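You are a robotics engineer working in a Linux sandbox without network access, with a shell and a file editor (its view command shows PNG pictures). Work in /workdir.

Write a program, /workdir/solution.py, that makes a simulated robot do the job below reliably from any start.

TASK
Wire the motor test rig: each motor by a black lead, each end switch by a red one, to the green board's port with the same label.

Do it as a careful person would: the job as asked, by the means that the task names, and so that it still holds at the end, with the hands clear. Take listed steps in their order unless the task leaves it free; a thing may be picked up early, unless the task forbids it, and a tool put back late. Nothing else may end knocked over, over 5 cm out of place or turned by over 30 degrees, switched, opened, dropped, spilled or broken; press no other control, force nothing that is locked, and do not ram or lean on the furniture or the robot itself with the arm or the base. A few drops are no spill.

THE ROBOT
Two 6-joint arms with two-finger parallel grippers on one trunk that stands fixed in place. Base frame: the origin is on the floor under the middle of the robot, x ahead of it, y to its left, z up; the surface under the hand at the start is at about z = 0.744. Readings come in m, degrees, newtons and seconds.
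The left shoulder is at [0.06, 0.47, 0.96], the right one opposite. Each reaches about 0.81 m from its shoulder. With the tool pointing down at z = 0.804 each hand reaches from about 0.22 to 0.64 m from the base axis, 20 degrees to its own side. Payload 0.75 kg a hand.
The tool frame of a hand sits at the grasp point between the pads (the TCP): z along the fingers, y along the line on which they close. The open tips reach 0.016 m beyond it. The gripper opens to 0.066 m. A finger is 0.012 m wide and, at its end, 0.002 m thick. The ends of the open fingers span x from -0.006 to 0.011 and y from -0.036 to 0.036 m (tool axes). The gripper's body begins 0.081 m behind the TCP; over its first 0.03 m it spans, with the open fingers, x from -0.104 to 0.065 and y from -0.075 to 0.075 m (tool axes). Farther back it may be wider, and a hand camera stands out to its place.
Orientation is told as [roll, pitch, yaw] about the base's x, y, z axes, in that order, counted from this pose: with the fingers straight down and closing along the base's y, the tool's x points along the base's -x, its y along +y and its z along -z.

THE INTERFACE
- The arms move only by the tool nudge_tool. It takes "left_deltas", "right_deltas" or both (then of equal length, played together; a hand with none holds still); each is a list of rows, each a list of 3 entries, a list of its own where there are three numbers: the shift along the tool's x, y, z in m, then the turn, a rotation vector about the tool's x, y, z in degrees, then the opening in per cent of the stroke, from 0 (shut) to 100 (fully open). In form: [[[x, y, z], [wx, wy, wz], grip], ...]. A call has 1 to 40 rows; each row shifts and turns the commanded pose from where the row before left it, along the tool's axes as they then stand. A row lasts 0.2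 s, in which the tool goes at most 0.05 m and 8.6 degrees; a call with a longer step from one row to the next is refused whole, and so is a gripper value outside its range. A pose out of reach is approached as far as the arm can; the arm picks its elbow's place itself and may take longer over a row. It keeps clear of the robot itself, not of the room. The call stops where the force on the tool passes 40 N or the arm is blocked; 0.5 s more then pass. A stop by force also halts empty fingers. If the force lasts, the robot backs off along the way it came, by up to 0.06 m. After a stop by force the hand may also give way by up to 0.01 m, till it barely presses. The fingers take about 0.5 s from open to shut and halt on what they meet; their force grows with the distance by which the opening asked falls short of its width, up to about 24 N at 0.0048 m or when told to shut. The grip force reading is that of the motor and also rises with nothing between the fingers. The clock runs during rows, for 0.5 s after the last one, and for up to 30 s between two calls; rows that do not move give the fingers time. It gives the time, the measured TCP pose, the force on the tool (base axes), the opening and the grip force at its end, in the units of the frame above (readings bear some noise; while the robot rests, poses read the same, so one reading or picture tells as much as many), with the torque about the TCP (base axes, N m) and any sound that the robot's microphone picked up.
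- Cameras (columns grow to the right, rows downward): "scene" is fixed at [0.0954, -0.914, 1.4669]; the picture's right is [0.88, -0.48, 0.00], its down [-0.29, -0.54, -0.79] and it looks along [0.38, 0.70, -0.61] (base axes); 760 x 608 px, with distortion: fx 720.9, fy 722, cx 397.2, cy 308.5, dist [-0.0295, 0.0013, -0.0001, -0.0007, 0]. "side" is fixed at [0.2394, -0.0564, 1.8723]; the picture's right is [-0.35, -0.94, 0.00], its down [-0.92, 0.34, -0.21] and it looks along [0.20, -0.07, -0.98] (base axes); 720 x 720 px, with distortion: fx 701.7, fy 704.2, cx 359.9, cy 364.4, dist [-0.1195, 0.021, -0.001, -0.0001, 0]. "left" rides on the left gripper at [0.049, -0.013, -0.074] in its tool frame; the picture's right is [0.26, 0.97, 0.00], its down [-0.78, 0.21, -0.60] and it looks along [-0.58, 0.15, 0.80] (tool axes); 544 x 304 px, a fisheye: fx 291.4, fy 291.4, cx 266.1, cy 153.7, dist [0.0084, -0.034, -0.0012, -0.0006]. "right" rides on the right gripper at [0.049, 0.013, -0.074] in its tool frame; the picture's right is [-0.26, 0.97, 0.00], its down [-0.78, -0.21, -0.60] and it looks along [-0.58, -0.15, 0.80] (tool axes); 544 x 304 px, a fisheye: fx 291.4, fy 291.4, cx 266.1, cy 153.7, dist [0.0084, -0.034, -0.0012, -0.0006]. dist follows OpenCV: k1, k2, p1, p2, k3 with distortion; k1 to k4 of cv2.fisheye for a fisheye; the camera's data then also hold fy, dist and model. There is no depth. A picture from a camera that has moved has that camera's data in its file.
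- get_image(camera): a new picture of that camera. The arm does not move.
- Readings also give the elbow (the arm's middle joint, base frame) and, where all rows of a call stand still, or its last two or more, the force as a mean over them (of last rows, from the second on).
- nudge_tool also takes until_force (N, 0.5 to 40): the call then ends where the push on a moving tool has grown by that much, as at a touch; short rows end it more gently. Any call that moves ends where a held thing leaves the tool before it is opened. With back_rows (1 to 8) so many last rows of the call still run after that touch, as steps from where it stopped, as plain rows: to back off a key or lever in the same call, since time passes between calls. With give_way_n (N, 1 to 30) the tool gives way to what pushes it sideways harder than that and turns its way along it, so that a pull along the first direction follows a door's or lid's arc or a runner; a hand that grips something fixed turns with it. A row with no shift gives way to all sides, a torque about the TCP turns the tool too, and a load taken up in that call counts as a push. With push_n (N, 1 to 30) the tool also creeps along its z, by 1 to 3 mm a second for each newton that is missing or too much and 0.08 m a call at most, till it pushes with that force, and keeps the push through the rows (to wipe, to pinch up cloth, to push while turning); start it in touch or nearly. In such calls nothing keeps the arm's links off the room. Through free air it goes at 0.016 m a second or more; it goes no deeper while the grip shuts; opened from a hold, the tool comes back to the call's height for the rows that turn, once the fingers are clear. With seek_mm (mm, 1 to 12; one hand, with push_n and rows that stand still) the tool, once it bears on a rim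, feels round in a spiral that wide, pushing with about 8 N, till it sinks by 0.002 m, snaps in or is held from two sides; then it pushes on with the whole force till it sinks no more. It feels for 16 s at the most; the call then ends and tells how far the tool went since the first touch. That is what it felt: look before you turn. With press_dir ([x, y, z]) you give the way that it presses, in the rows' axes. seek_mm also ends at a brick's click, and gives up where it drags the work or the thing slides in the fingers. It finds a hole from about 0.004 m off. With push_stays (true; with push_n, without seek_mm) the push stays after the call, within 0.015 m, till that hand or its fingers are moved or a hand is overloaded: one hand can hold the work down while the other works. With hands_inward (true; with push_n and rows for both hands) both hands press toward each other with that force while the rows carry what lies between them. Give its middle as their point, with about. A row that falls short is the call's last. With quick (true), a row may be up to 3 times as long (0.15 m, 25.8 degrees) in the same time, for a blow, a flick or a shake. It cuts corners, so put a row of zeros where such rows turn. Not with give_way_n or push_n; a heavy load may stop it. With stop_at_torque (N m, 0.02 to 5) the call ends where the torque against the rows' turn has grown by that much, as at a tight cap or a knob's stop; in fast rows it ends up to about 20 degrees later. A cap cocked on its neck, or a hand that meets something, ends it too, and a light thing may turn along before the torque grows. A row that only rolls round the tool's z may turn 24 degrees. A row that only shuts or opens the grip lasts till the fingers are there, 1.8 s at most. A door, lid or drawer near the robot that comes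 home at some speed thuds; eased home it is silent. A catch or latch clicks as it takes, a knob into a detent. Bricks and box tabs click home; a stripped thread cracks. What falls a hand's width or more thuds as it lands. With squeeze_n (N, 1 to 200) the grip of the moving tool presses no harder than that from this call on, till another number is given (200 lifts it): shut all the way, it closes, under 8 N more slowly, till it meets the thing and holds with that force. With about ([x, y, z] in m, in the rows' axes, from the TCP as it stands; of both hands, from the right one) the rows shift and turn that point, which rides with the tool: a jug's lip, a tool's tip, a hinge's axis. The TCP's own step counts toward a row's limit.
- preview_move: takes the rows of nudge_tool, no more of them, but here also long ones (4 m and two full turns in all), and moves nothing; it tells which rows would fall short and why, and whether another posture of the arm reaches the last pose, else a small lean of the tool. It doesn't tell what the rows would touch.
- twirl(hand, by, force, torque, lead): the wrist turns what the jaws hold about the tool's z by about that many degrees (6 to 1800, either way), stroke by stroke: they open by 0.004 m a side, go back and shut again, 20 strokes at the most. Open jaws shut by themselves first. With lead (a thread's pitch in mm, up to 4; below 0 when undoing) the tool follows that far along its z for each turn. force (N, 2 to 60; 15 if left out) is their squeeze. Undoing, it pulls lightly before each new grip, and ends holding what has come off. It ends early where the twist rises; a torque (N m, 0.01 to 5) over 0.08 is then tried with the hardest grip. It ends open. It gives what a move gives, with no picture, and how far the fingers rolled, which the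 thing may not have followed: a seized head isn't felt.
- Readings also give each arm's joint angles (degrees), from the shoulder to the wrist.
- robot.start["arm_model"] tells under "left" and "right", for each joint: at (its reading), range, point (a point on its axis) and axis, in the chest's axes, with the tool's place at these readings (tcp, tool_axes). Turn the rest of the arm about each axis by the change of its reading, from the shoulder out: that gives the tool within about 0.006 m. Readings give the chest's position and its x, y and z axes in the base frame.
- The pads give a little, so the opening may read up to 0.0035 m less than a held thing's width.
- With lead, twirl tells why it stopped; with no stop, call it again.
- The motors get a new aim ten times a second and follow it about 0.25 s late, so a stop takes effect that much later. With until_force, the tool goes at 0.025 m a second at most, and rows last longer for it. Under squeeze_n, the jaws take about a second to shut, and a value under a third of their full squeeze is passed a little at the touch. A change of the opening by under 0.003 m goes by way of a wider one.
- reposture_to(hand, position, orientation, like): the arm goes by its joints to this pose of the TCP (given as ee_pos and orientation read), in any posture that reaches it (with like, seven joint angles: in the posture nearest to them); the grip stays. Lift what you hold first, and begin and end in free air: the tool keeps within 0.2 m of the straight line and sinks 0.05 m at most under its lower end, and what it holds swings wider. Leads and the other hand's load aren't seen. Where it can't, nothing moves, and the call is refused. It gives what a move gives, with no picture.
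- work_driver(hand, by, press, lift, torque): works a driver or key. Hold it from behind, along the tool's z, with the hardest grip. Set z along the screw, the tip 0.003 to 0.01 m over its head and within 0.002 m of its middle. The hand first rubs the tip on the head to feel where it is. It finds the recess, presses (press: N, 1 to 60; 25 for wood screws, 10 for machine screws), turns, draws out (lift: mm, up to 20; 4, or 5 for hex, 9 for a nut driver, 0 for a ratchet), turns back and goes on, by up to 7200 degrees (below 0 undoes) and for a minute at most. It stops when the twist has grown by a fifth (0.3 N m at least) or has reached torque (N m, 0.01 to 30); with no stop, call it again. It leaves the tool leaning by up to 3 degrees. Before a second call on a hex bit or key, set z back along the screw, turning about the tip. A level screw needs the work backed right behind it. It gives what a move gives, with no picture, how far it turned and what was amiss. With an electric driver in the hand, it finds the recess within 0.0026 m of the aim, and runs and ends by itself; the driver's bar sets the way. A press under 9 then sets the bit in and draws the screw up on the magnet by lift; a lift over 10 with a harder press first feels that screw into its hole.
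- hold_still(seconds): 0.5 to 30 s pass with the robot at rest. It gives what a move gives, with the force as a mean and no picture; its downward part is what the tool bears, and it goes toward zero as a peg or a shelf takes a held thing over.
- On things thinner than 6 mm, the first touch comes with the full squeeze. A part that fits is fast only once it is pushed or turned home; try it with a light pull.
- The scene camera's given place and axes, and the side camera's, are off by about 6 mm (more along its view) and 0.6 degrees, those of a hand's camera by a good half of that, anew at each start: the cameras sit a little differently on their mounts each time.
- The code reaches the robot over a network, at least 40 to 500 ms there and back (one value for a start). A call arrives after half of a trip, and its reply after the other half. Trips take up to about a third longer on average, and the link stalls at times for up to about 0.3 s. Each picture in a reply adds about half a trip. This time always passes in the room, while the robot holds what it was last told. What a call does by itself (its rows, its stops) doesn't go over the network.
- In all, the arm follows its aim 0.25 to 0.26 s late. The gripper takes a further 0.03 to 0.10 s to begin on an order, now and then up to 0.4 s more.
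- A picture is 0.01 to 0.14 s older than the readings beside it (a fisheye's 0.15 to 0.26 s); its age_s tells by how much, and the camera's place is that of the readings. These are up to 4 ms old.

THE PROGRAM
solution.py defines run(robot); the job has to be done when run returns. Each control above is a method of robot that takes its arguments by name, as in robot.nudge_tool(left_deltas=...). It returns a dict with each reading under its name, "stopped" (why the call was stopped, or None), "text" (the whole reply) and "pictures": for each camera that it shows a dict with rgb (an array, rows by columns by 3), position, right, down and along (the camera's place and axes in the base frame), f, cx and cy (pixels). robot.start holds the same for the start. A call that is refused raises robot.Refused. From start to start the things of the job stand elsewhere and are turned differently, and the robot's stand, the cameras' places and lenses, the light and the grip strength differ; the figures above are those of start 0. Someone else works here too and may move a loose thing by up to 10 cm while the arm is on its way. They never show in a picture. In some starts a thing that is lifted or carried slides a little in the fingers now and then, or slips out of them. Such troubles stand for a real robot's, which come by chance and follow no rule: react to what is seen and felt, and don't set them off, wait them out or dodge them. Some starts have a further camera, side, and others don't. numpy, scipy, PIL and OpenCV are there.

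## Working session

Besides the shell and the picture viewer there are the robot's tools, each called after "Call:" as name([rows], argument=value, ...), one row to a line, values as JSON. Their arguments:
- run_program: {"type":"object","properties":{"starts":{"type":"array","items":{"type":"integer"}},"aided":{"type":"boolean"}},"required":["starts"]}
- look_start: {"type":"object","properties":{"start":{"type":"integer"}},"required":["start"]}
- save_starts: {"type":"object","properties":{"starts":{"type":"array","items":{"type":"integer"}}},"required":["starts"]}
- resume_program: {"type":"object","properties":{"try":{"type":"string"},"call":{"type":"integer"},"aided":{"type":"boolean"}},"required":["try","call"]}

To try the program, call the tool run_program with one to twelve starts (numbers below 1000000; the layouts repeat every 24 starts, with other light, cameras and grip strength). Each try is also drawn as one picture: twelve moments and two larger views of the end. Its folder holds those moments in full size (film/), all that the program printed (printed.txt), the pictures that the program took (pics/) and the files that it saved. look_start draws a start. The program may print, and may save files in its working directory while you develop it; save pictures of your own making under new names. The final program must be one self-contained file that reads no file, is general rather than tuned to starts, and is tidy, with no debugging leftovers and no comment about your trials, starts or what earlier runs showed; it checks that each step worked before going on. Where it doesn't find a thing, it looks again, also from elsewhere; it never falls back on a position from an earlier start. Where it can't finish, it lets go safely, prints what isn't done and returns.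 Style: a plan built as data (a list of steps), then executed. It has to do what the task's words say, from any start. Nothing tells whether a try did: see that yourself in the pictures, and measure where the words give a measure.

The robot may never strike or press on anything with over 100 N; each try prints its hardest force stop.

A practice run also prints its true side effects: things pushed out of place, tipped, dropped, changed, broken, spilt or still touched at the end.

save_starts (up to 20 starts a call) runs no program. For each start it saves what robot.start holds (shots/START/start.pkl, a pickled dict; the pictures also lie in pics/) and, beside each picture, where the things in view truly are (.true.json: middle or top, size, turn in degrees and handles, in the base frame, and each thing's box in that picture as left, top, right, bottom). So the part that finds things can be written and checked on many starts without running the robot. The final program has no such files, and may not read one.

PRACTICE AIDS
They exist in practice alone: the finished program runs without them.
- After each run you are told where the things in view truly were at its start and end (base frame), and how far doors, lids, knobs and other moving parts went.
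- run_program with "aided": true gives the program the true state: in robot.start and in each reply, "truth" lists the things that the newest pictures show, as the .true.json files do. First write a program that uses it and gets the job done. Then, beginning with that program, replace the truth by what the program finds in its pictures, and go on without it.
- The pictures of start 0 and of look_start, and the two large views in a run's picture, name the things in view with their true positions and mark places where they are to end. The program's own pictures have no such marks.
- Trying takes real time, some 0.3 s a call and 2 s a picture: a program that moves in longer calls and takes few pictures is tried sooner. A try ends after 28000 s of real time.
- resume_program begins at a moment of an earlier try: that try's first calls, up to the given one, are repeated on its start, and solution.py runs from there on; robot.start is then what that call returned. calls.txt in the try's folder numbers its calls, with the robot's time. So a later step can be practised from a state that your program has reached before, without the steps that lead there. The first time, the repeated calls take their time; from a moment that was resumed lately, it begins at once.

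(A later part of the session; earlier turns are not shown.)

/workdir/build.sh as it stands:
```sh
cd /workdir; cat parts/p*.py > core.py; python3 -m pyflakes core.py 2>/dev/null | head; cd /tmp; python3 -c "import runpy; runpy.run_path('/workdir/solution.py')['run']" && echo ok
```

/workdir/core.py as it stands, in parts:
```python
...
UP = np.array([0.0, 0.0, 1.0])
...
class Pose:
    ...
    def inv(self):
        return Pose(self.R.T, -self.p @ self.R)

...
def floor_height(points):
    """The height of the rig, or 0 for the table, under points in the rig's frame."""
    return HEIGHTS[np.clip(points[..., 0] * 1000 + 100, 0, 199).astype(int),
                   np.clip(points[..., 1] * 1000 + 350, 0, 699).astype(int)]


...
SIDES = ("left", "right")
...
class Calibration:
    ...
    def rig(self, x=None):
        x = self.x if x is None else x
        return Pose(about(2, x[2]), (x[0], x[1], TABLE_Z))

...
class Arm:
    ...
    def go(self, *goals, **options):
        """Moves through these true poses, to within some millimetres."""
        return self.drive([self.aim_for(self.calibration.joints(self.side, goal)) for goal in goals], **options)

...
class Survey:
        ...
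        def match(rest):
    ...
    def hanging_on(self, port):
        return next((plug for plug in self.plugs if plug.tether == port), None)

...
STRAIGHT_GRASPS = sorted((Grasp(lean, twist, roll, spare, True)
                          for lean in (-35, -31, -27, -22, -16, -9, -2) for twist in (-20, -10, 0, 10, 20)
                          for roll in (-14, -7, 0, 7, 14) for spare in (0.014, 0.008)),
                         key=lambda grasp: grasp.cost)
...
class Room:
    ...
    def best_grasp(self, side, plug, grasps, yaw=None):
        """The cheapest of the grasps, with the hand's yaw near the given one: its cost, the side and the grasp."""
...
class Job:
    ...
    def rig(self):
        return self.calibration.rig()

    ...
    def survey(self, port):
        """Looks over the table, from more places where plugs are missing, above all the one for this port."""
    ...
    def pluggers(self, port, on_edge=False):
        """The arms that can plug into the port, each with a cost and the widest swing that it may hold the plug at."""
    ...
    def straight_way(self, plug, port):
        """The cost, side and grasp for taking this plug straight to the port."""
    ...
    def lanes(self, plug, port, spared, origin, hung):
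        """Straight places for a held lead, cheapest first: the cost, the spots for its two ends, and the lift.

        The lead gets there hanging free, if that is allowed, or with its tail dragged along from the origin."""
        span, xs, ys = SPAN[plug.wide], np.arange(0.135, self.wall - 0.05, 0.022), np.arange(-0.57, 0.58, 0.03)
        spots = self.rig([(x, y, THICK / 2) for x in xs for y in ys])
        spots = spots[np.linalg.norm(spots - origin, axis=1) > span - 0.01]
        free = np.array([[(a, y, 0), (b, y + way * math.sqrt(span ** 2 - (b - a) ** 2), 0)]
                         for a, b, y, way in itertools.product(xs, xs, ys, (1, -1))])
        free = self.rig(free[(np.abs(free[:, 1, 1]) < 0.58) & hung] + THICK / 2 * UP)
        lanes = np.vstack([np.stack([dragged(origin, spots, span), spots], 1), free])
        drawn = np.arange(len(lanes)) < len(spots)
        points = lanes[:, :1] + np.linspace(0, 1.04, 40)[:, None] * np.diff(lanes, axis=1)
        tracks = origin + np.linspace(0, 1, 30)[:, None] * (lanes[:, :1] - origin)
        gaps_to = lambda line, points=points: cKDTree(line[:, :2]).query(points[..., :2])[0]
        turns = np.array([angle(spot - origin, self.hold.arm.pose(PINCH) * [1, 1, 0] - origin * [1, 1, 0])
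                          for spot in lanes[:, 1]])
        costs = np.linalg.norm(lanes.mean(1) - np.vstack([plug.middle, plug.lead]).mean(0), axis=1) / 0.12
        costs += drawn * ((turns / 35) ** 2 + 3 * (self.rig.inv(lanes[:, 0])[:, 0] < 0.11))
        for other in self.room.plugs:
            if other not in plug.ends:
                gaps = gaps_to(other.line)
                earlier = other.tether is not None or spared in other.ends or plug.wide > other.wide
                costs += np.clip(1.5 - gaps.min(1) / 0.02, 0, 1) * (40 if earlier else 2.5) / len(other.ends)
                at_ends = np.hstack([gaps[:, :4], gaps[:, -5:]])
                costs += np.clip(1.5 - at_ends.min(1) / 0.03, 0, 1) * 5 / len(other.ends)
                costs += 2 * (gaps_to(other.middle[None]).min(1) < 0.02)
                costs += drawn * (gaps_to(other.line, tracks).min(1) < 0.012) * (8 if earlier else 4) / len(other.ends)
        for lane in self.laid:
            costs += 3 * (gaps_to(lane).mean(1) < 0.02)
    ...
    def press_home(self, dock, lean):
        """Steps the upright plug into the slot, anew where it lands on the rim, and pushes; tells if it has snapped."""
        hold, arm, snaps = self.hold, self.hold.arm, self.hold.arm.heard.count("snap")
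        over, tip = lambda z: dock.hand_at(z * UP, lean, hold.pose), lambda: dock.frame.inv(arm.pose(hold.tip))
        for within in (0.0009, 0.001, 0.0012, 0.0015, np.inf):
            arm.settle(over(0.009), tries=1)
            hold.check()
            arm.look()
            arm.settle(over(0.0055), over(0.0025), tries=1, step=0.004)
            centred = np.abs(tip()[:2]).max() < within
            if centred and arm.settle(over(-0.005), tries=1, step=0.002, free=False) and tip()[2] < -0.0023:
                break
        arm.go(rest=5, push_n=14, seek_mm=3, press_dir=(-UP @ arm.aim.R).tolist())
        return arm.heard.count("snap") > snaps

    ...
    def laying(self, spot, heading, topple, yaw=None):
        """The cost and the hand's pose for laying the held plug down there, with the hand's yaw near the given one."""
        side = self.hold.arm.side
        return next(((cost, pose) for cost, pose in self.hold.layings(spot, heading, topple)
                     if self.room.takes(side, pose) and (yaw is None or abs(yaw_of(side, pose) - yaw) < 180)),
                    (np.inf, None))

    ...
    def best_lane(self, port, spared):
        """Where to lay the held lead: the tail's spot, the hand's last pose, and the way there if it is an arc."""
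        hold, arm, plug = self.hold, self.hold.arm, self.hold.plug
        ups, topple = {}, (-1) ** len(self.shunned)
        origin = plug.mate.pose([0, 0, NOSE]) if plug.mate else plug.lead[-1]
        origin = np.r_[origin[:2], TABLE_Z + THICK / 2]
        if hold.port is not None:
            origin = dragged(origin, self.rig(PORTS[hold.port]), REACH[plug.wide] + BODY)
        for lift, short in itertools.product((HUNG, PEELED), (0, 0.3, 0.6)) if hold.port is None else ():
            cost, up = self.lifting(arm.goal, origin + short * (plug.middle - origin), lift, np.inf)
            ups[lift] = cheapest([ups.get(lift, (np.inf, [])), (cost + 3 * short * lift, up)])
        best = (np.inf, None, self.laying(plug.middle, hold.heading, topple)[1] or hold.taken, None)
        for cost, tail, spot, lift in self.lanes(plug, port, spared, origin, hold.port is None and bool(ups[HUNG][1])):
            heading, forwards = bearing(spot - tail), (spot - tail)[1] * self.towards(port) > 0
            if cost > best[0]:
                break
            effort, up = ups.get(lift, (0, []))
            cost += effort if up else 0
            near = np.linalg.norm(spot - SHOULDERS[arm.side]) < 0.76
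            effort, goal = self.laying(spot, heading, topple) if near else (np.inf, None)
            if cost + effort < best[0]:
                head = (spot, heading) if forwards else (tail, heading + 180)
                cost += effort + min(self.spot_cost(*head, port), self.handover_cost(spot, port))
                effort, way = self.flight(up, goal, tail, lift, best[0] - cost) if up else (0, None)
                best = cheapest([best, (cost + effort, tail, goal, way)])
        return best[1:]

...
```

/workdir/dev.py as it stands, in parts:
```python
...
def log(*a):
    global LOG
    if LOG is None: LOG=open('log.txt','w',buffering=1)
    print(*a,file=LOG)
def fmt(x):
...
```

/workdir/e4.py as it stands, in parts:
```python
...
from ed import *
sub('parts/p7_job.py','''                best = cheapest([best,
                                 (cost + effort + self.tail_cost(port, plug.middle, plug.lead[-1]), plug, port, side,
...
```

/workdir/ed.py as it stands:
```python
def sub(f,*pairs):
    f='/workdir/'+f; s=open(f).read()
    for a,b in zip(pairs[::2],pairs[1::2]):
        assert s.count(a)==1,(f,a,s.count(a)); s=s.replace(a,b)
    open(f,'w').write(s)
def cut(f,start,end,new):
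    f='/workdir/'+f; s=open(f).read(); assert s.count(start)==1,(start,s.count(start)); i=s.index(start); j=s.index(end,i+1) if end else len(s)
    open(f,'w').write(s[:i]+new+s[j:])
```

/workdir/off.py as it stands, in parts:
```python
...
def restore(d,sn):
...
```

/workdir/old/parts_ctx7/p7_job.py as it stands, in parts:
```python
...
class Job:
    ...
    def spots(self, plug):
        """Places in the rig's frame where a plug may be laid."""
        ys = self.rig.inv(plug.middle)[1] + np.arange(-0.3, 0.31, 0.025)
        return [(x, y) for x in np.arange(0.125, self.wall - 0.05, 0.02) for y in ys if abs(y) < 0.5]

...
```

```bash
cd /workdir && cat > t33.py <<'EOF'
import glob,re,sys,numpy as np,ast
rows=[]
for f in sorted(glob.glob('runs/03[12]_*/log.txt')):
    L=open(f).read().split('\n'); snaps={int(re.search(r'#(\d+)',l)[1]) for l in L if l.startswith('  !') and 'snap' in l}
    mv={}
    for l in L:
        m=re.match(r'    #(\d+) nud (\w) \d+ (\{.*\})? (\[.*?\]) (\[.*?\]) F (\[.*?\]) op \S+ q (\[.*?\]) t (\S+)',l)
        if m: mv[int(m[1])]=(m[3] or '',*[np.array(ast.literal_eval(m[i])) for i in (4,5,6,7,8)])
    for n,(o,p,r,F,q,t) in mv.items():
        if 'seek' in o:
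            _,p0,r0,F0,q0,t0=mv[n-1]
            rows.append((f[5:16],n,'early' if n-1 in snaps or n-2 in snaps else 'seek' if n in snaps else 'none',(p-p0)*1000,r-r0,np.linalg.norm(F),q0[1],t-t0))
import collections; print(collections.Counter(r[2] for r in rows))
np.set_printoptions(precision=1,suppress=True)
for k in('early','seek','none'):
    R=[r for r in rows if r[2]==k]
    if R: print(k,'dz',np.percentile([r[3][2] for r in R],[0,5,50,95,100]),'F',np.percentile([r[5] for r in R],[0,5,50,95,100]),'dt',np.percentile([r[7] for r in R],[0,5,50,95,100]))
for r in rows:
    if r[3][2]<-5 or r[5]>22 or r[6]<19 or abs(r[4]).max()>3 or r[2]=='none': print(*r[:5],f'F{r[5]:.0f} q{r[6]:.0f} dt{r[7]:.1f}')
EOF
python3 t33.py; python3 t29.py 032 | tail -15; for s in 31 57 61 71; do TR=1 python3 stats.py 032_start$s | grep '!' | cut -c1-250; done
```

```text
Counter({'seek': 283, 'none': 8, 'early': 3})
early dz [-14.6 -13.2  -0.7  -0.3  -0.3] F [15.6 15.7 17.  21.  21.4] dt [ 7.5  8.4 16.7 16.8 16.8]
seek dz [-8.  -6.5 -5.1 -3.4 -1.2] F [ 0.2  0.8  2.9  6.5 10.5] dt [ 1.7  2.5  3.4  8.1 16.8]
none dz [-17.9 -12.2  -0.3   0.1   0.1] F [ 3.   4.6 11.6 16.5 16.8] dt [12.6 14.  16.9 17.8 18.1]
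031_start25 155 seek [-0.7 -0.7 -6.5] [ 0.6 -1.  -0.4] F3 q19 dt4.4
031_start25 212 seek [ 0.6  1.7 -5.8] [ 0.7 -1.1 -0.5] F2 q28 dt3.1
031_start25 433 seek [-0.3  1.  -5.3] [ 0.2 -0.5 -0.2] F3 q53 dt2.7
031_start25 543 seek [ 1.3  1.6 -3.9] [ 0.1 -0.8 -0.3] F3 q16 dt5.6
031_start25 608 seek [ 0.4 -0.2 -6. ] [ 0.3 -0.7 -0.5] F5 q28 dt4.3
031_start25 991 seek [-0.2 -0.5 -5.6] [ 0.3 -0.9  0. ] F10 q20 dt3.4
031_start29 96 seek [-0.6  0.3 -7.3] [ 0.5 -1.6 -0.7] F6 q23 dt5.4
031_start29 151 seek [-0.4  0.9 -5.3] [ 0.3 -0.5 -0.4] F4 q27 dt2.6
031_start29 220 seek [ 0.9  0.1 -5.4] [ 0.  -0.9 -0.2] F8 q13 dt3.0
031_start29 277 seek [ 0.2  0.7 -5.9] [ 0.5 -1.1 -0.7] F6 q38 dt2.9
031_start29 353 seek [ 1.7 -0.6 -5.6] [-0.5 -1.5  0.5] F1 q57 dt3.8
031_start29 406 seek [ 0.  -0.6 -5.7] [ 0.  -0.5 -0.9] F2 q25 dt2.7
031_start29 464 seek [ 0.2  1.3 -5. ] [ 0.1 -0.5  0.2] F2 q13 dt3.3
031_start29 518 seek [ 0.4  1.2 -6. ] [ 0.6 -0.8 -0.7] F2 q30 dt2.7
031_start29 592 seek [-0.6 -1.3 -5.6] [-0.3 -0.7  0.1] F4 q48 dt2.6
031_start29 648 seek [-0.8  0.9 -5.9] [ 0.8 -1.  -0.6] F3 q33 dt2.6
031_start29 722 seek [ 0.4  0.6 -5.2] [-0.1 -0.6  0.3] F6 q14 dt4.2
031_start29 779 seek [ 0.5  0.  -5.5] [ 0.1 -1.  -0.6] F2 q26 dt2.8
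031_start30 71 seek [ 0.5  0.1 -5.4] [ 0.2 -1.  -0.5] F3 q23 dt3.4
031_start30 124 seek [-1.  -0.8 -5.6] [ 0.8 -0.9 -0.7] F4 q36 dt5.1
031_start30 188 seek [-0.5 -0.1 -4.4] [ 0.4 -0.4 -0.8] F5 q18 dt3.0
031_start30 260 seek [-0.6 -1.2 -5.9] [ 0.2 -0.4  0.2] F2 q45 dt7.7
031_start30 392 seek [-0.6 -0.9 -5.4] [-0.2 -0.9 -0.1] F2 q31 dt3.9
031_start30 445 seek [-1.1 -0.7 -4.3] [ 0.3 -0.6 -0.6] F7 q13 dt2.6
031_start30 559 seek [ 0.5  0.  -5.4] [-0.5 -0.8  0.5] F1 q44 dt2.9
031_start30 739 seek [ 0.2 -0.1 -5.1] [ 0.  -1.  -0.2] F2 q16 dt4.5
031_start30 807 none [-0.2 -0.4 -0.5] [-0.1  0.   0.1] F3 q30 dt12.6
031_start30 897 seek [ 0.8  0.4 -4. ] [ 0.1 -0.7  0. ] F6 q12 dt2.7
031_start30 958 seek [-0.7 -1.1 -5.1] [ 0.3 -0.2 -0.1] F5 q29 dt2.9
031_start31 124 none [ 2.4  1.8 -0.2] [-0.7 -0.5 -0.1] F17 q37 dt16.9
031_start31 153 none [0.8 1.7 0. ] [-0.3  0.2 -0.3] F11 q37 dt16.8
031_start31 258 seek [-0.9 -0.7 -6.4] [-0.1 -1.4 -1.5] F2 q47 dt8.9
031_start31 313 seek [ 0.2  0.1 -5.6] [-0.5 -0.5  0.1] F3 q29 dt4.9
031_start31 591 none [ 2.6 -1.6 -1.7] [ 0.9 -0.2 -1. ] F14 q48 dt17.3
031_start31 615 seek [ 0.2  0.6 -5.5] [ 0.1 -0.5 -0.2] F1 q46 dt4.7
031_start31 694 seek [-0.5  0.4 -5.5] [ 0.7 -0.5  0.1] F3 q43 dt5.1
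031_start31 786 seek [-1.  -0.8 -5.1] [ 0.  -1.  -0.7] F4 q43 dt6.9
031_start31 925 seek [-1.4 -0.6 -6.2] [ 0.4 -1.5 -0.5] F1 q45 dt5.9
031_start32 149 seek [-1.  -1.  -5.2] [ 0.2 -0.7 -0.6] F5 q58 dt6.7
031_start32 214 seek [ 0.   0.6 -5.8] [ 0.3 -0.5 -0.6] F3 q37 dt2.8
031_start32 280 seek [ 0.1  0.3 -5.6] [-0.1 -0.3  0.2] F4 q33 dt2.7
031_start32 335 seek [ 0.3  1.5 -6. ] [ 0.2 -0.7  0.4] F5 q30 dt3.5
031_start32 437 seek [-0.1  3.  -5.6] [-2.5 -0.9 -0.6] F4 q49 dt10.7
031_start32 584 seek [-0.6 -0.5 -6. ] [-0.5 -0.8  0.1] F1 q57 dt7.2
031_start32 636 seek [ 0.3  1.  -5.4] [ 0.2 -0.8  0.3] F5 q21 dt4.1
031_start32 689 seek [-0.3  0.3 -5.4] [-0.1 -0.6  0.2] F2 q41 dt3.5
031_start32 813 seek [-0.4 -0.4 -5.5] [ 0.4 -0.6  0. ] F2 q47 dt5.0
031_start35 91 seek [-0.4 -0.2 -5.1] [ 0.  -0.6  0. ] F2 q54 dt3.6
031_start35 286 seek [-0.3  0.5 -5.6] [ 0.4 -0.5  0.2] F5 q32 dt5.4
031_start35 425 seek [ 0.2 -1.2 -5.4] [-1.  -1.   0.8] F3 q52 dt5.1
031_start35 497 seek [ 0.2 -0.6 -5. ] [-0.3 -0.8 -0.2] F2 q36 dt5.1
031_start35 647 seek [ 0.2  0.  -5.5] [ 0.  -0.5  0.3] F4 q25 dt2.9
031_start35 721 seek [-1.2 -0.5 -5.2] [-0.5 -0.6  0.5] F2 q42 dt2.7
031_start36 115 seek [ 1.5  0.4 -5.1] [ 0.8 -1.4 -0.7] F5 q21 dt3.3
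031_start36 173 seek [ 1.9 -1.5 -5.7] [ 1.3 -2.9 -0.7] F2 q29 dt5.1
031_start36 227 seek [ 1.5  0.2 -3.6] [ 0.1 -1.3 -0.3] F2 q13 dt3.8
031_start36 286 seek [ 1.3  0.9 -5.6] [ 0.4 -0.6 -0.1] F2 q42 dt2.6
031_start36 468 seek [ 0.7 -1.4 -6. ] [-0.3 -0.9 -0.1] F4 q16 dt3.3
031_start36 536 none [  3.8  -1.6 -17.9] [ 0.3 -0.9 -0.3] F12 q30 dt18.1
031_start36 699 seek [-0.2 -1.1 -5.7] [-0.5 -0.7  0.4] F2 q46 dt2.9
031_start36 754 seek [ 1.1 -0.2 -5.5] [-0.1 -0.7 -0.1] F3 q32 dt3.0
031_start36 810 seek [ 0.7  0.5 -4.6] [ 0.1 -1.   0. ] F9 q17 dt3.1
031_start38 160 seek [-0.6 -0.7 -5.5] [-0.1 -0.5 -0.2] F1 q35 dt6.7
031_start38 231 seek [ 0.3 -0.5 -5.4] [ 0.6 -0.7  0.2] F3 q47 dt7.3
031_start38 288 seek [ 0.  -0.8 -6.1] [-0.3 -0.9 -0.3] F2 q29 dt4.3
031_start38 415 seek [-0.8  0.  -5.1] [-0.5 -1.1  0.4] F3 q42 dt4.5
031_start38 616 seek [-0.6 -0.2 -5.3] [ 1.2 -0.6 -0.7] F2 q42 dt3.4
031_start38 670 seek [ 1.   0.2 -5. ] [ 0.4 -0.2 -0.4] F1 q26 dt3.5
031_start38 798 seek [ 0.2  0.4 -5.8] [-0.4 -0.7  0.4] F5 q37 dt3.4
031_start38 1021 seek [ 0.5 -0.8 -5.8] [ 0.1 -0.8 -1. ] F3 q38 dt6.5
031_start40 347 seek [ 0.2  0.  -5.5] [ 0.2 -0.8 -0.3] F1 q43 dt3.3
031_start40 422 seek [-0.3  0.2 -5.6] [-0.2 -1.1 -0.1] F2 q56 dt3.4
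031_start40 551 seek [ 0.4 -0.1 -2.5] [ 0.2 -0.7 -0.1] F3 q9 dt2.4
031_start40 758 seek [ 0.5 -1.8 -6.9] [ 0.4 -3.9 -0.4] F3 q64 dt4.9
031_start40 884 seek [ 0.9  0.7 -3.9] [-0.4 -0.6  0.8] F2 q14 dt2.6
031_start42 128 seek [ 0.7  0.4 -5.2] [ 0.4 -0.8 -0.2] F4 q35 dt2.9
031_start42 256 seek [-0.7 -0.1 -5.6] [-0.4 -0.4  0.4] F1 q45 dt4.4
031_start42 351 seek [-1.5  4.3 -6.5] [-1.6 -1.5  0.9] F1 q52 dt11.1
031_start42 460 seek [ 0.2 -0.4 -4.8] [-0.2 -0.7 -0.3] F3 q10 dt2.5
031_start42 587 seek [ 0.3 -0.8 -5.4] [-0.2 -0.4 -0.2] F1 q42 dt2.6
031_start42 673 seek [ 0.2  0.7 -5.6] [ 0.2 -0.6 -0.1] F2 q38 dt2.5
031_start42 776 seek [ 0.5 -0.1 -5.2] [ 0.1 -0.4 -0.1] F2 q25 dt2.9
031_start42 834 seek [ 0.   0.6 -5.6] [ 0.5 -0.3 -0.6] F8 q23 dt2.7
031_start44 125 seek [ 0.2  1.  -6.4] [-0.3 -1.5  0.4] F3 q58 dt5.8
031_start44 180 seek [-0.3  0.7 -5.1] [ 0.4 -0.6 -0.5] F3 q63 dt2.7
031_start44 253 seek [-0.7 -0.7 -5.1] [-0.1 -1.1 -0.3] F1 q39 dt5.7
031_start44 309 seek [-0.4  1.1 -5. ] [-0.6 -1.1  0.5] F6 q37 dt6.2
031_start44 432 seek [-0.4 -0.7 -5.2] [ 0.1 -0.3 -0.4] F2 q55 dt2.5
031_start44 565 seek [-0.3 -1.1 -6. ] [ 0.  -0.4  0. ] F1 q57 dt4.8
031_start44 837 seek [-0.2 -3.6 -6.6] [ 0.4 -0.6  0.1] F1 q47 dt7.5
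031_start46 280 seek [-2.1 -1.3 -6.4] [ 2.  -2.7 -1. ] F2 q39 dt8.2
031_start46 343 seek [-1.2 -1.5 -5.6] [ 0.3 -1.1 -0.4] F4 q23 dt4.1
031_start46 415 seek [-0.4  0.8 -5.3] [ 0.8 -0.6 -0.3] F4 q53 dt4.6
031_start46 533 none [0.6 2.  0.1] [-0.9 -0.2 -0.1] F11 q42 dt16.7
031_start46 544 seek [ 0.1  1.5 -5.8] [-0.3 -1.2  0.6] F1 q43 dt6.5
031_start46 738 seek [-1.2 -1.2 -6.1] [ 0.4 -0.8 -0.5] F6 q17 dt3.1
031_start46 976 none [-0.9  1.2 -0.6] [-0.4 -0.5  0.3] F8 q39 dt17.1
031_start46 995 seek [-0.2  1.1 -6.5] [-0.4 -0.8  0.3] F3 q37 dt7.2
031_start46 1143 seek [-0.8 -1.  -5.3] [ 0.4 -0.5 -0.9] F1 q43 dt6.3
031_start46 1254 seek [-1.5 -1.2 -5.9] [ 0.4 -1.9 -0.9] F5 q33 dt5.3
032_start31 186 seek [-0.1  0.8 -5.1] [ 0.8 -1.  -0.6] F1 q46 dt4.6
032_start31 385 seek [-0.3  1.2 -5.6] [-0.1 -0.9  0. ] F4 q43 dt5.9
032_start31 491 seek [-0.9 -0.6 -5.5] [ 0.4 -1.3 -0.6] F4 q42 dt6.5
032_start31 651 seek [-1.1 -0.4 -5.3] [ 0.5 -1.2 -0.3] F2 q45 dt7.8
032_start31 739 seek [-1.6  2.8 -6.6] [ 0.9 -0.1 -1.3] F2 q37 dt16.8
032_start31 795 seek [-0.2 -1.1 -5.3] [ 0.1 -0.7  0. ] F2 q55 dt3.1
032_start31 931 none [0.2 1.6 0. ] [-0.2 -0.4  0.2] F16 q38 dt16.8
032_start31 947 seek [-0.4 -0.5 -5.3] [ 0.1 -0.7 -0.4] F4 q40 dt5.6
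032_start48 230 seek [ 0.9 -0.4 -5.4] [ 0.1 -0.5  0. ] F2 q36 dt2.7
032_start48 535 seek [-0.8 -0.5 -6.3] [-0.1 -1.2 -0.4] F4 q36 dt3.4
032_start48 590 seek [ 0.8  0.3 -5.1] [ 0.4 -0.8 -0.1] F2 q12 dt2.7
032_start48 828 seek [ 0.   0.6 -5.5] [ 0.5 -0.3 -0.8] F2 q38 dt2.5
032_start48 941 seek [ 1.   0.3 -5.4] [ 0.4 -0.7 -0.4] F5 q24 dt2.7
032_start50 339 seek [-0.3  1.2 -5.7] [ 0.3 -0.5 -0.3] F2 q54 dt2.5
032_start50 412 seek [-0.5 -0.4 -5. ] [-0.6 -1.1  0.4] F0 q47 dt3.3
032_start50 600 seek [ 0.1  1.1 -5.1] [ 0.  -0.3  0.3] F2 q40 dt2.5
032_start50 674 seek [-0.4  1.1 -5.4] [-0.1 -0.9  0. ] F3 q40 dt4.4
032_start50 773 seek [-0.8  0.5 -5.8] [-0.3 -1.1  0.1] F3 q64 dt6.5
032_start50 834 early [ -1.7   1.6 -14.6] [ 1.  -8.3 -2.4] F21 q17 dt7.5
032_start50 898 seek [ 0.1 -0.1 -5.7] [-0.1 -0.4  0. ] F1 q32 dt2.5
032_start51 115 seek [ 0.1  0.1 -5.3] [ 0.1 -0.6 -0.3] F2 q38 dt3.1
032_start51 179 seek [ 0.1  0.3 -5.8] [ 0.8 -1.4 -0.3] F4 q48 dt5.0
032_start51 366 seek [-0.9  0.8 -5.8] [ 0.1 -1.1  0.3] F2 q41 dt4.0
032_start51 663 seek [ 0.7  0.5 -5.1] [-0.2 -0.4  0.7] F3 q34 dt3.2
032_start51 735 seek [-1.   2.9 -7.3] [-0.5 -1.6  0.6] F2 q54 dt8.5
032_start51 844 seek [-0.1 -0.3 -5.3] [ 0.3 -0.6 -0.1] F2 q37 dt5.0
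032_start57 205 seek [ 0.1  0.6 -5.8] [ 0.4 -0.5 -0.6] F2 q37 dt2.6
032_start57 376 seek [ 0.   1.7 -6.6] [ 0.7 -0.3 -0.4] F3 q48 dt2.6
032_start57 558 seek [ 2.5 -0.7 -4. ] [ 0.7 -1.4 -1.2] F3 q13 dt2.8
032_start57 760 seek [ 0.   1.  -5.2] [ 0.6 -0.3 -1. ] F1 q39 dt2.5
032_start58 172 seek [ 0.4 -0.2 -5.7] [ 0.7 -0.8 -0.8] F5 q42 dt4.8
032_start58 287 seek [-0.2 -0.1 -5.3] [ 0.4 -1.   0.3] F3 q55 dt5.4
032_start58 677 seek [-0.7 -0.7 -5.6] [ 0.1 -0.7 -0.2] F4 q44 dt2.9
032_start58 1083 seek [ 0.  -0.7 -5.3] [-0.4 -0.7  0.2] F2 q39 dt3.1
032_start58 1231 seek [-2.3 -3.5 -5.3] [-1.2 -1.5  0.9] F6 q43 dt11.6
032_start58 1289 seek [ 0.7  0.  -3.3] [ 0.  -0.9  0.6] F3 q13 dt2.7
032_start61 147 seek [-0.6 -0.2 -5.3] [ 0.3 -1.1 -0.6] F4 q31 dt3.2
032_start61 255 seek [-0.2  1.1 -5.3] [-0.2 -0.4 -0.1] F3 q40 dt2.9
032_start61 314 seek [-0.4  0.6 -5.3] [ 0.1 -0.4  0. ] F3 q23 dt3.2
032_start61 387 seek [-0.2  0.5 -5.6] [ 0.1 -0.6 -0.5] F4 q52 dt3.1
032_start61 477 seek [ 0.5  0.5 -5.2] [ 0.6 -0.5  0.4] F2 q46 dt3.9
032_start61 631 seek [ 0.4  0.1 -5.4] [ 0.3 -0.7  0.1] F3 q18 dt3.1
032_start61 721 seek [-0.8  1.1 -5.7] [ 0.4 -0.6 -0.6] F0 q38 dt2.6
032_start61 923 seek [ 0.6  0.5 -4.7] [ 0.5 -0.4 -0.3] F3 q9 dt3.0
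032_start61 976 seek [-0.1 -0.6 -5.6] [ 0.1 -0.8 -0.4] F4 q32 dt2.6
032_start63 91 seek [-1.   0.6 -5.5] [-0.7 -1.8  0.5] F2 q55 dt6.3
032_start63 150 seek [ 0.2 -1.5 -5.8] [ 0.  -0.7  0.4] F2 q61 dt5.5
032_start63 271 seek [-0.2  1.9 -6.7] [-0.5 -1.8  0.6] F5 q34 dt6.8
032_start63 387 seek [ 1.1 -0.8 -5.3] [-0.2 -0.6  0. ] F4 q52 dt3.4
032_start63 462 seek [ 0.  -3.2 -6.3] [0.1 0.  0.2] F8 q35 dt7.6
032_start63 537 seek [ 0.2 -2.5 -6.5] [ 1.8 -1.9 -0.8] F2 q57 dt8.9
032_start63 677 seek [-0.5  0.9 -5.5] [ 0.1 -0.4  0.3] F1 q41 dt4.6
032_start63 746 seek [ 0. -1. -5.] [ 0.4 -0.9 -0.6] F3 q28 dt2.9
032_start63 822 seek [-0.6 -1.6 -5.4] [ 0.2 -0.9 -0.5] F1 q49 dt6.1
032_start65 259 seek [-0.8 -0.1 -5.5] [-0.1 -0.6  0.2] F1 q31 dt5.9
032_start65 345 seek [ 0.5 -0.5 -3. ] [ 0.3 -0.8 -0.7] F6 q18 dt2.5
032_start65 421 seek [ 0.1 -0.2 -5.2] [-0.4 -0.2 -0.2] F3 q41 dt5.2
032_start65 498 seek [-0.4 -0.1 -6. ] [-0.1 -0.8  0.1] F3 q52 dt5.3
032_start65 616 seek [ 1.  -0.4 -4.4] [ 0.  -0.4  0.1] F3 q17 dt2.5
032_start65 746 seek [ 0.  -0.4 -5. ] [ 0.1 -0.6  0. ] F2 q46 dt4.2
032_start67 184 seek [-0.6 -1.1 -6.1] [-0.2 -0.9  0.1] F0 q42 dt4.5
032_start67 237 seek [ 1.  -0.1 -5. ] [ 0.2 -0.7 -0.3] F2 q27 dt4.3
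032_start67 314 seek [-0.9 -2.7 -6.6] [ 1.  -1.7 -2. ] F2 q54 dt9.5
032_start67 390 seek [-0.4  0.2 -5.5] [-0.4 -0.6  0.5] F2 q46 dt3.7
032_start67 632 seek [-0.9 -1.  -6.1] [ 0.  -1.7 -0.6] F1 q39 dt8.3
032_start67 764 seek [-0.6  2.7 -6.9] [-1.1 -2.   0.7] F2 q65 dt9.7
032_start67 826 seek [ 0.   0.4 -3.4] [ 0.2 -0.5 -0.1] F4 q11 dt2.5
032_start69 90 seek [-3.4  0.8 -8. ] [ 2.3 -2.1 -1.8] F7 q30 dt9.4
032_start69 343 seek [-1.6  3.2 -7.3] [-0.6 -1.5  0.6] F3 q58 dt8.8
032_start69 464 seek [ 0.3  0.2 -4. ] [ 0.1 -0.7  0.2] F6 q9 dt3.0
032_start69 776 seek [ 0.5  0.7 -4.2] [ 0.2 -0.3  0.4] F6 q16 dt4.1
032_start71 93 seek [-0.2  0.6 -6.2] [ 0.  -0.8 -0.1] F3 q55 dt6.5
032_start71 180 seek [-0.7 -0.1 -6. ] [ 0.2 -2.4 -1.2] F5 q65 dt9.2
032_start71 310 seek [ 0.8 -1.4 -5.3] [-0.4 -0.9  0.4] F2 q36 dt3.0
032_start71 425 seek [-0.2 -0.1 -5.7] [-0.3 -1.3 -0.2] F3 q54 dt6.1
032_start71 498 seek [ 1.2  0.7 -5.1] [ 0.4 -0.5 -0.9] F1 q36 dt3.0
032_start71 572 seek [-0.8  0.2 -5.8] [ 0.1 -0.7  0.4] F2 q58 dt4.1
032_start71 713 seek [-0.2  0.7 -5.3] [ 0.2 -0.4 -0.2] F4 q43 dt5.8
032_start71 832 seek [-0.2  1.2 -5.3] [ 0.3 -0.6  0. ] F3 q48 dt2.8
147 7
31 421 2 r 57 42 pre [-1.1, -0.8] z [2.4, 3.0, 2.4] x [3.6, -1.8, -1.8] F [4.3, 1.2, 1.4]
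31 436 2 r 42 17 pre [-1.2, -0.1] z [3.8, 1.0, 1.6, 3.6] x [5.1, 5.4, 3.9, 1.4] F [4.1, 2.7, 2.0, 0.9]
31 685 6 l 56 10 pre [-0.6, -0.3] z [2.7, 1.1, 0.1, 1.2] x [4.4, 2.7, 2.5, 3.2] F [4.0, 4.5, 2.6, 2.5]
48 462 2 r 24 29 pre [-0.0, 2.3] z [5.1, 2.9] x [1.8, 3.4] F [1.4, 2.7]
48 478 2 r 29 21 pre [0.5, 2.9] z [3.6, 5.4] x [5.2, 1.1] F [2.9, 1.3]
58 1152 0 r 55 42 pre [-2.2, 3.2] z [0.6, 0.7, 1.5, 1.8] x [3.7, 4.2, 4.7, 1.6] F [1.4, 3.9, 3.6, 2.4]
71 128 4 r 23 12 pre [-0.5, -1.2] z [-0.7, 4.5, 3.8] x [5.9, 6.0, 3.0] F [3.3, 1.5, 2.0]
31 453 2 r 17 2 pre [0.2, -0.8] z [3.6, 0.7] x [2.6, 2.2] F [1.9, 2.1]
48 494 2 r 21 5 pre [-0.7, 2.0] z [3.5, 5.3] x [2.7, 2.3] F [2.4, 1.0]
48 790 0 r 33 -3 pre [-0.3, 1.8] z [5.9, 1.9] x [0.9, -1.8] F [2.4, 1.0]
67 352 7 l 20 -8 pre [-1.2, -1.1] z [4.6, 0.9] x [3.5, 2.6] F [2.6, 1.4]
69 305 7 l 23 7 pre [-0.4, 1.4] z [4.7, 5.1] x [5.3, 3.1] F [2.4, 1.4]
good first z [-6.5  -1.37  0.    0.9   1.7   3.04  5.9 ] pre z [-5.5  -1.9  -0.85 -0.4   0.1   1.1   2.1 ] later [-6.  -1.6 -0.5  0.3  1.   2.2  5.3]
('31', 'r') 2.1 1.3 10 | ('31', 'l') 2.2 0.4 5 | ('48', 'r') 2.6 1.5 12 | ('48', 'l') -1.4 1.6 2 | ('50', 'r') 1.0 0.9 9 | ('50', 'l') 0.6 1.0 3 | ('51', 'r') 1.0 0.5 8 | ('51', 'l') -0.7 0.9 4 | ('57', 'r') 1.3 1.0 10 | ('57', 'l') -0.6 0.8 2 | ('58', 'r') 0.2 1.4 13 | ('58', 'l') -1.7 3.4 3 | ('61', 'r') 0.6 0.8 10 | ('61', 'l') -1.6 1.2 2 | ('63', 'l') 0.3 0.9 6 | ('63', 'r') 0.4 0.6 6 | ('65', 'r') 1.7 1.0 11 | ('65', 'l') 3.1 0.0 1 | ('67', 'r') 1.0 0.9 9 | ('67', 'l') 2.2 1.8 3 | ('69', 'r') 0.9 0.8 11 | ('69', 'l') 4.7 0.0 1 | ('71', 'l') -0.4 0.9 6 | ('71', 'r') -0.3 0.4 7 | #554 P1: s571 v8 n5/4 pick B201,-84h-39Gm90t20c1.0 ! the fingers hold no plug
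#209 P11: s226 v8 n10/8 pick r162,-129h-68Gs63t0c1.8 R68 6/12/54 52/17/67 SWING ! the held plug isn't made out
#481 P2: s498 v8 n6/4 pick B213,89h-45Gs63t10c3.2 ! the fingers hold no plug
#630 P0: s647 v8 n3/2 pick B164,84h-75Gs63t0c0.0 L63 63/22/83 SWING ! the plug sits badly in the fingers
```

```bash
cd /workdir && for r in 030 031 032; do TR=1 python3 stats.py $r | grep -E -A1 "^==|pick (Be|re)" | grep -E -B1 -A1 "pick (Be|re)" | grep -v "^--" | sed -E 's/ s[0-9]+ v[0-9]+ n[0-9]+\/[0-9]+//; s/ [0-9-]+\/[0-9]+\/[0-9]+//g' | grep -v "^#2[0-9] P5\|^#3[0-9] P5" | cut -c1-130; done
```

```text
#664 P0: pick Be135,64,z9h-20Gm90t0c0.0 L82 SWING
#695 P0: pick Be216,136,z10h4Gm70t0c0.5 L70 SWING
#725 P0: pick Be238,193,z9h14Gm90t0c0.0 L70 SWING
#755 P0: pick Be255,237,z10h22Gm70t0c0.5 L70 SWING
#787 P0: pick Be254,285,z9h35Gm70t0c0.5 L70 SWING
#817 P0: DRAW POP#845 L38 LAY229,305,157,-58 CHECK[1,2,4,5,7,8,10,11]
#938 P0: pick Be134,67,z8h-6Gm90t0c0.0 L-90 SWING
#967 P0: pick Be168,61,z8h-24Gm90t0c0.0 L-90 SWING
#996 P0: pick Be166,61,z8h-24Gm90t0c0.0 L-90 SWING
#1025 P0: pick Be168,62,z9h-25Gm90t0c0.0 L-90 SWING
#1054 P0: pick Be166,61,z8h-25Gm90t0c0.0 L-90 SWING
#1083 P0: DRAW POP#1112 L38 LAY172,78,157,448 CHECK[1,2,4,5,7,8,10,11]
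#1189 P0: pick Be151,81,z8h2Gm90t0c0.0 L-90 SWING
#1219 P0: pick Be233,174,z9h22Gm90t0c0.0 L90 SWING
#1250 P0: pick Be250,222,z9h33Gm70t0c0.5 L90 SWING
#1281 P0: pick Be227,244,z9h53Gm90t0c0.0 L90 SWING
#1313 P0: pick Be225,319,z9h64Gm90t0c0.0 L90 SWING
#1344 P0: DRAW
#720 P0: pick Be136,72,z9h-5Gm90t0c0.0 R-90 SWING
#749 P0: pick Be191,112,z9h4Gs74t0c0.8 R81 T89/88 SWING ! the port is out of the arm's reach
#780 P0: pick Be208,186,z8h44Gs59t-10c1.7 R62 T87/87 T45/46 UP18 T46/45 T4/5 T4/3 T1/1 T2/2 T1/1 T1/1 T1/1 snap[0,-1,-4]
#860 P9: pick B219,-438h-98Gs63t0c0.0 R63 T90/89 T42/43 UP22 T42/40 T9/9 UP22 T9/32 T11/1 UP22 T11/34 T13/3 T2/0 snap[2,0,-5]
#755 P0: pick Be146,62,z8h-36Gm90t0c0.0 R-90 SWING
#783 P0: pick Be178,97,z9h-22Gs74t0c1.7 R81 SWING ! the port is out of the arm's reach
#816 P0: pick Be240,168,z10h-7Gm57t0c0.8 L57 SWING
#847 P0: pick Be248,198,z8h5Gm57t0c0.8 L57 SWING
#879 P0: pick Be254,245,z9h14Gm70t0c0.5 L57 SWING
#913 P0: DRAW POP#941 L38 STOP#944:row 7 (left hand): the force on the tool LAY148,109,178,478 CHECK[1,2,4,5,7,8,10,11]
#1087 P0: pick Be138,71,z8h7Gm90t0c0.0 R-90 SWING
#1119 P0: pick Be199,107,z8h10Gs74t0c0.8 R74 UP18 UP18 UP18e snap[-2,-4,-5]
#1235 P9: pick B94,-455h-103Gs63t0c0.0 R63 UP32 snap[0,0,-4]
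#635 P1: pick Be162,-4,z10h17Gm90t0c0.0 R-90 SWING
#665 P1: pick B133,26h81Gs81t0c1.3 R74 UP34 snap[0,1,-6]
```

```bash
cd /workdir && cat > e5.py <<'EOF'
from ed import *
sub('parts/p7_job.py',
'''        arm.go(rest=5, push_n=14, seek_mm=3, press_dir=(-UP @ arm.aim.R).tolist())
''','''        if arm.heard.count("snap") == snaps:
            arm.go(rest=5, push_n=14, seek_mm=3, press_dir=(-UP @ arm.aim.R).tolist())
''',
'''        spots = spots[np.linalg.norm(spots - origin, axis=1) > span - 0.01]
''','''        spots = spots[np.linalg.norm(spots - origin, axis=1) > (span - 0.01 if hung else span / 2)]
''',
'''        for other in self.room.plugs:
            if other not in plug.ends:
''','''        slack = span - 0.01 - np.linalg.norm(lanes[:, 1] - lanes[:, 0], axis=1)
        costs += (slack > 0) * (20 + slack / 0.01)
        for other in self.room.plugs:
            if other not in plug.ends:
''',
'''        best = (np.inf, None, self.laying(plug.middle, hold.heading, topple)[1] or hold.taken, None)
''','''        from_table = floor_height(self.rig.inv(plug.middle)) == 0
        best = (np.inf, None, from_table and self.laying(plug.middle, hold.heading, topple)[1] or hold.taken, None)
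''')
EOF
python3 e5.py; sh build.sh; grep -n "def press_home" -A16 parts/p7_job.py;  grep -n "def pick" -A24 parts/p7_job.py; grep -l "pick(Be" runs/03[012]*/log.txt; cat > t34.py <<'EOF'
import sys,off,dev,core,t13,glob,re,numpy as np
from core import *
from dev import fmt
for d in sys.argv[1:]:
    L=open(f'runs/{d}/log.txt').read()
    for m in list(re.finditer(r'survey s(\d+) .*\((\d+), .Be',L))[:8]:
        sn=int(m[1]); job,views=off.restore('runs/'+d,sn); S=off.survey(job,views); port=job.partner[int(m[2])]; p=S.hanging_on(int(m[2]))
        print(d,sn,job.rig.p[:2].round(2).tolist(),fmt(p),job.pluggers(port),job.pluggers(port,True),fmt(job.straight_way(p,port)),[fmt(job.room.best_grasp(s,p,STRAIGHT_GRASPS)) for s in SIDES])
EOF

```

```text
ok
613:    def press_home(self, dock, lean):
614-        """Steps the upright plug into the slot, anew where it lands on the rim, and pushes; tells if it has snapped."""
615-        hold, arm, snaps = self.hold, self.hold.arm, self.hold.arm.heard.count("snap")
616-        over, tip = lambda z: dock.hand_at(z * UP, lean, hold.pose), lambda: dock.frame.inv(arm.pose(hold.tip))
617-        for within in (0.0009, 0.001, 0.0012, 0.0015, np.inf):
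618-            arm.settle(over(0.009), tries=1)
619-            hold.check()
620-            arm.look()
621-            arm.settle(over(0.0055), over(0.0025), tries=1, step=0.004)
622-            centred = np.abs(tip()[:2]).max() < within
623-            if centred and arm.settle(over(-0.005), tries=1, step=0.002, free=False) and tip()[2] < -0.0023:
624-                break
625-        if arm.heard.count("snap") == snaps:
626-            arm.go(rest=5, push_n=14, seek_mm=3, press_dir=(-UP @ arm.aim.R).tolist())
627-        return arm.heard.count("snap") > snaps
628-
629-    def stand_up(self, dock, leans):
507:    def pick(self, plug, side, first):
508-        """Takes the plug after two closer looks, by about that grasp; tells whether it is held fit for plugging in."""
509-        arm = self.arms[side]
510-        pose = first.pose(plug)
511-        back = UP if pose.R[2, 0] > 0 else -pose.R[:, 2]
512-        self.travel(arm, self.room.kept_off(pose.shifted(0.06 * back)), gap=0.045)
513-        if not self.look_at_lying(arm, plug, 0.009) and not self.failures(plug):
514-            raise Trouble("the plug isn't where it was seen")
515-        alike = lambda grasps: [other for other in grasps if turn_between(other, first) < 28.65]
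516-        straight = [other for other in alike(STRAIGHT_GRASPS) if first.straight and other.swing < first.swing + 8]
517-        moving = [other for other in alike(MOVING_GRASPS) if other.R[2, 2] > first.R[2, 2] - 0.25]
518-        choices = (self.room.best_grasp(side, plug, grasps, yaw_of(side, arm.pose))[2]
519-                   for grasps in (straight, moving, MOVING_GRASPS))
520-        grasp = next(filter(None, choices), None)
521-        if grasp is None:
522-            raise Trouble("there is no room to take the plug")
523-        goal = self.room.grasp_pose(side, plug, grasp)
524-        if turn_between(arm.pose, goal) > 35:
525-            self.move(arm, goal.shifted(0.05 * UP))
526-        arm.settle(goal.shifted(0.02 * UP), tries=1)
527-        self.look_at_lying(arm, plug, 0.003)
528-        arm.grip, goal = 100 * grasp.gap(plug) / STROKE, self.room.grasp_pose(side, plug, grasp) or goal
529-        if turn_between(arm.pose, goal) > 3 or np.linalg.norm((arm.pose(PINCH) - goal(PINCH))[:2]) > 0.005:
530-            arm.settle(goal.shifted(0.016 * UP), within=0.003, tries=2)
531-        self.grip(arm, plug, goal, grasp.twist)
runs/030_start20/log.txt
runs/031_start25/log.txt
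runs/032_start58/log.txt
runs/032_start61/log.txt
```

```bash
cd /workdir && python3 t34.py 030_start20 031_start25 032_start58 032_start61 2>&1 | cut -c1-260
```

```text
030_start20 681 [0.33, 0.02] Be[135.   64.4   8.6]h-20 {'left': (0.0, 92), 'right': (3.0, 92)} {'left': (3.3333333333333335, 74)} (12.6,left,Gs74t-20c5.4) ['(3.12,left,Gs88t0c1.8)', '(11.5,right,Gs68t20c5.0)']
030_start20 712 [0.33, 0.02] Be[215.6 135.5   9.5]h4 {'left': (0.0, 92), 'right': (3.0, 92)} {'left': (3.3333333333333335, 74)} (inf,None,None) ['(0.1,left,Gs63t0c0.0)', '(inf,None,None)']
030_start20 743 [0.33, 0.02] Be[238.2 193.    9.2]h14 {'left': (0.0, 92), 'right': (3.0, 92)} {'left': (3.3333333333333335, 74)} (inf,None,None) ['(0,left,Gs63t0c0.0)', '(inf,None,None)']
030_start20 773 [0.33, 0.02] Be[255.  237.    9.9]h22 {'left': (0.0, 92), 'right': (3.0, 92)} {'left': (3.3333333333333335, 74)} (inf,None,None) ['(0,left,Gs63t0c0.0)', '(inf,None,None)']
030_start20 805 [0.33, 0.02] Be[253.9 284.8   9.4]h35 {'left': (0.0, 92), 'right': (3.0, 92)} {'left': (3.3333333333333335, 74)} (inf,None,None) ['(0,left,Gs63t0c0.0)', '(inf,None,None)']
030_start20 835 [0.33, 0.02] Be[219.3 294.7   9. ]h53 {'left': (0.0, 92), 'right': (3.0, 92)} {'left': (3.3333333333333335, 74)} (inf,None,None) ['(0,left,Gs63t0c0.0)', '(inf,None,None)']
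030_start20 955 [0.33, 0.02] Be[134.5  67.1   8.3]h-6 {'left': (0.0, 92), 'right': (3.0, 92)} {'left': (3.3333333333333335, 74)} (inf,None,None) ['(3.71,left,Gs88t0c1.8)', '(9.82,right,Gs68t10c3.5)']
030_start20 984 [0.33, 0.02] Be[168.   61.4   8.4]h-24 {'left': (0.0, 92), 'right': (3.0, 92)} {'left': (3.3333333333333335, 74)} (8.63,left,Gs74t-20c3.6) ['(3.29,left,Gs88t0c2.7)', '(inf,None,None)']
031_start25 737 [0.37, -0.23] Be[136.   71.7   8.7]h-5 {'right': (0.0, 94)} {'right': (3.3333333333333335, 74)} (8.62,right,Gs74t0c0.8) ['(inf,None,None)', '(3.87,right,Gs88t0c1.8)']
031_start25 766 [0.37, -0.23] Be[190.9 112.2   8.9]h4 {'right': (0.0, 94)} {'right': (3.3333333333333335, 74)} (6.5,right,Gs74t0c0.8) ['(inf,None,None)', '(2.28,right,Gs81t0c1.3)']
031_start25 797 [0.37, -0.23] Be[208.4 186.4   8.4]h44 {'right': (0.0, 94)} {'right': (3.3333333333333335, 74)} (6.67,right,Gs59t-10c1.7) ['(inf,None,None)', '(1.43,right,Gs63t10c1.4)']
032_start58 772 [0.33, -0.13] Be[145.7  61.8   8.5]h-36 {'left': (0.0, 90), 'right': (0.0, 92)} {'right': (3.3333333333333335, 74)} (7.89,right,Gs74t0c0.8) ['(6.2,left,Gs63t0c0.0)', '(3.16,right,Gs88t0c1.8)']
032_start58 800 [0.33, -0.13] Be[178.3  97.    8.6]h-22 {'left': (0.0, 90), 'right': (0.0, 92)} {'right': (3.3333333333333335, 74)} (8.28,right,Gs74t0c1.7) ['(3.34,left,Gs63t-20c2.9)', '(4.11,right,Gs81t0c2.2)']
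032_start58 833 [0.33, -0.13] Be[240.2 167.6   9.4]h-8 {'left': (0.0, 90), 'right': (0.0, 92)} {'right': (3.3333333333333335, 74)} (inf,None,None) ['(0,left,Gs63t0c0.0)', '(inf,None,None)']
032_start58 865 [0.33, -0.13] Be[248.3 198.2   8.1]h5 {'left': (0.0, 90), 'right': (0.0, 92)} {'right': (3.3333333333333335, 74)} (inf,None,None) ['(0.347,left,Gs59t0c0.3)', '(inf,None,None)']
032_start58 897 [0.33, -0.13] Be[254.  245.2   9.3]h14 {'left': (0.0, 90), 'right': (0.0, 92)} {'right': (3.3333333333333335, 74)} (inf,None,None) ['(0,left,Gs63t0c0.0)', '(inf,None,None)']
032_start58 931 [0.33, -0.13] Be[251.1 294.6   9.3]h24 {'left': (0.0, 90), 'right': (0.0, 92)} {'right': (3.3333333333333335, 74)} (inf,None,None) ['(0,left,Gs63t0c0.0)', '(inf,None,None)']
032_start58 1104 [0.33, -0.13] Be[138.3  70.7   8.3]h7 {'left': (0.0, 90), 'right': (0.0, 92)} {'right': (3.3333333333333335, 74)} (11.4,right,Gs74t0c0.8) ['(8.51,left,Gs74t0c2.5)', '(3.81,right,Gs88t0c1.8)']
032_start58 1136 [0.33, -0.13] Be[199.1 107.1   8.3]h10 {'left': (0.0, 90), 'right': (0.0, 92)} {'right': (3.3333333333333335, 74)} (7.14,right,Gs74t0c0.8) ['(6.3,left,Gs68t0c2.1)', '(3.8,right,Gs74t0c0.8)']
032_start61 652 [0.32, -0.13] Be[162.5  -3.7   9.4]h17 {'right': (0.0, 88)} {'right': (3.3333333333333335, 74)} (11.7,right,Gs74t20c5.4) ['(inf,None,None)', '(2.8,right,Gs88t0c1.8)']
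```

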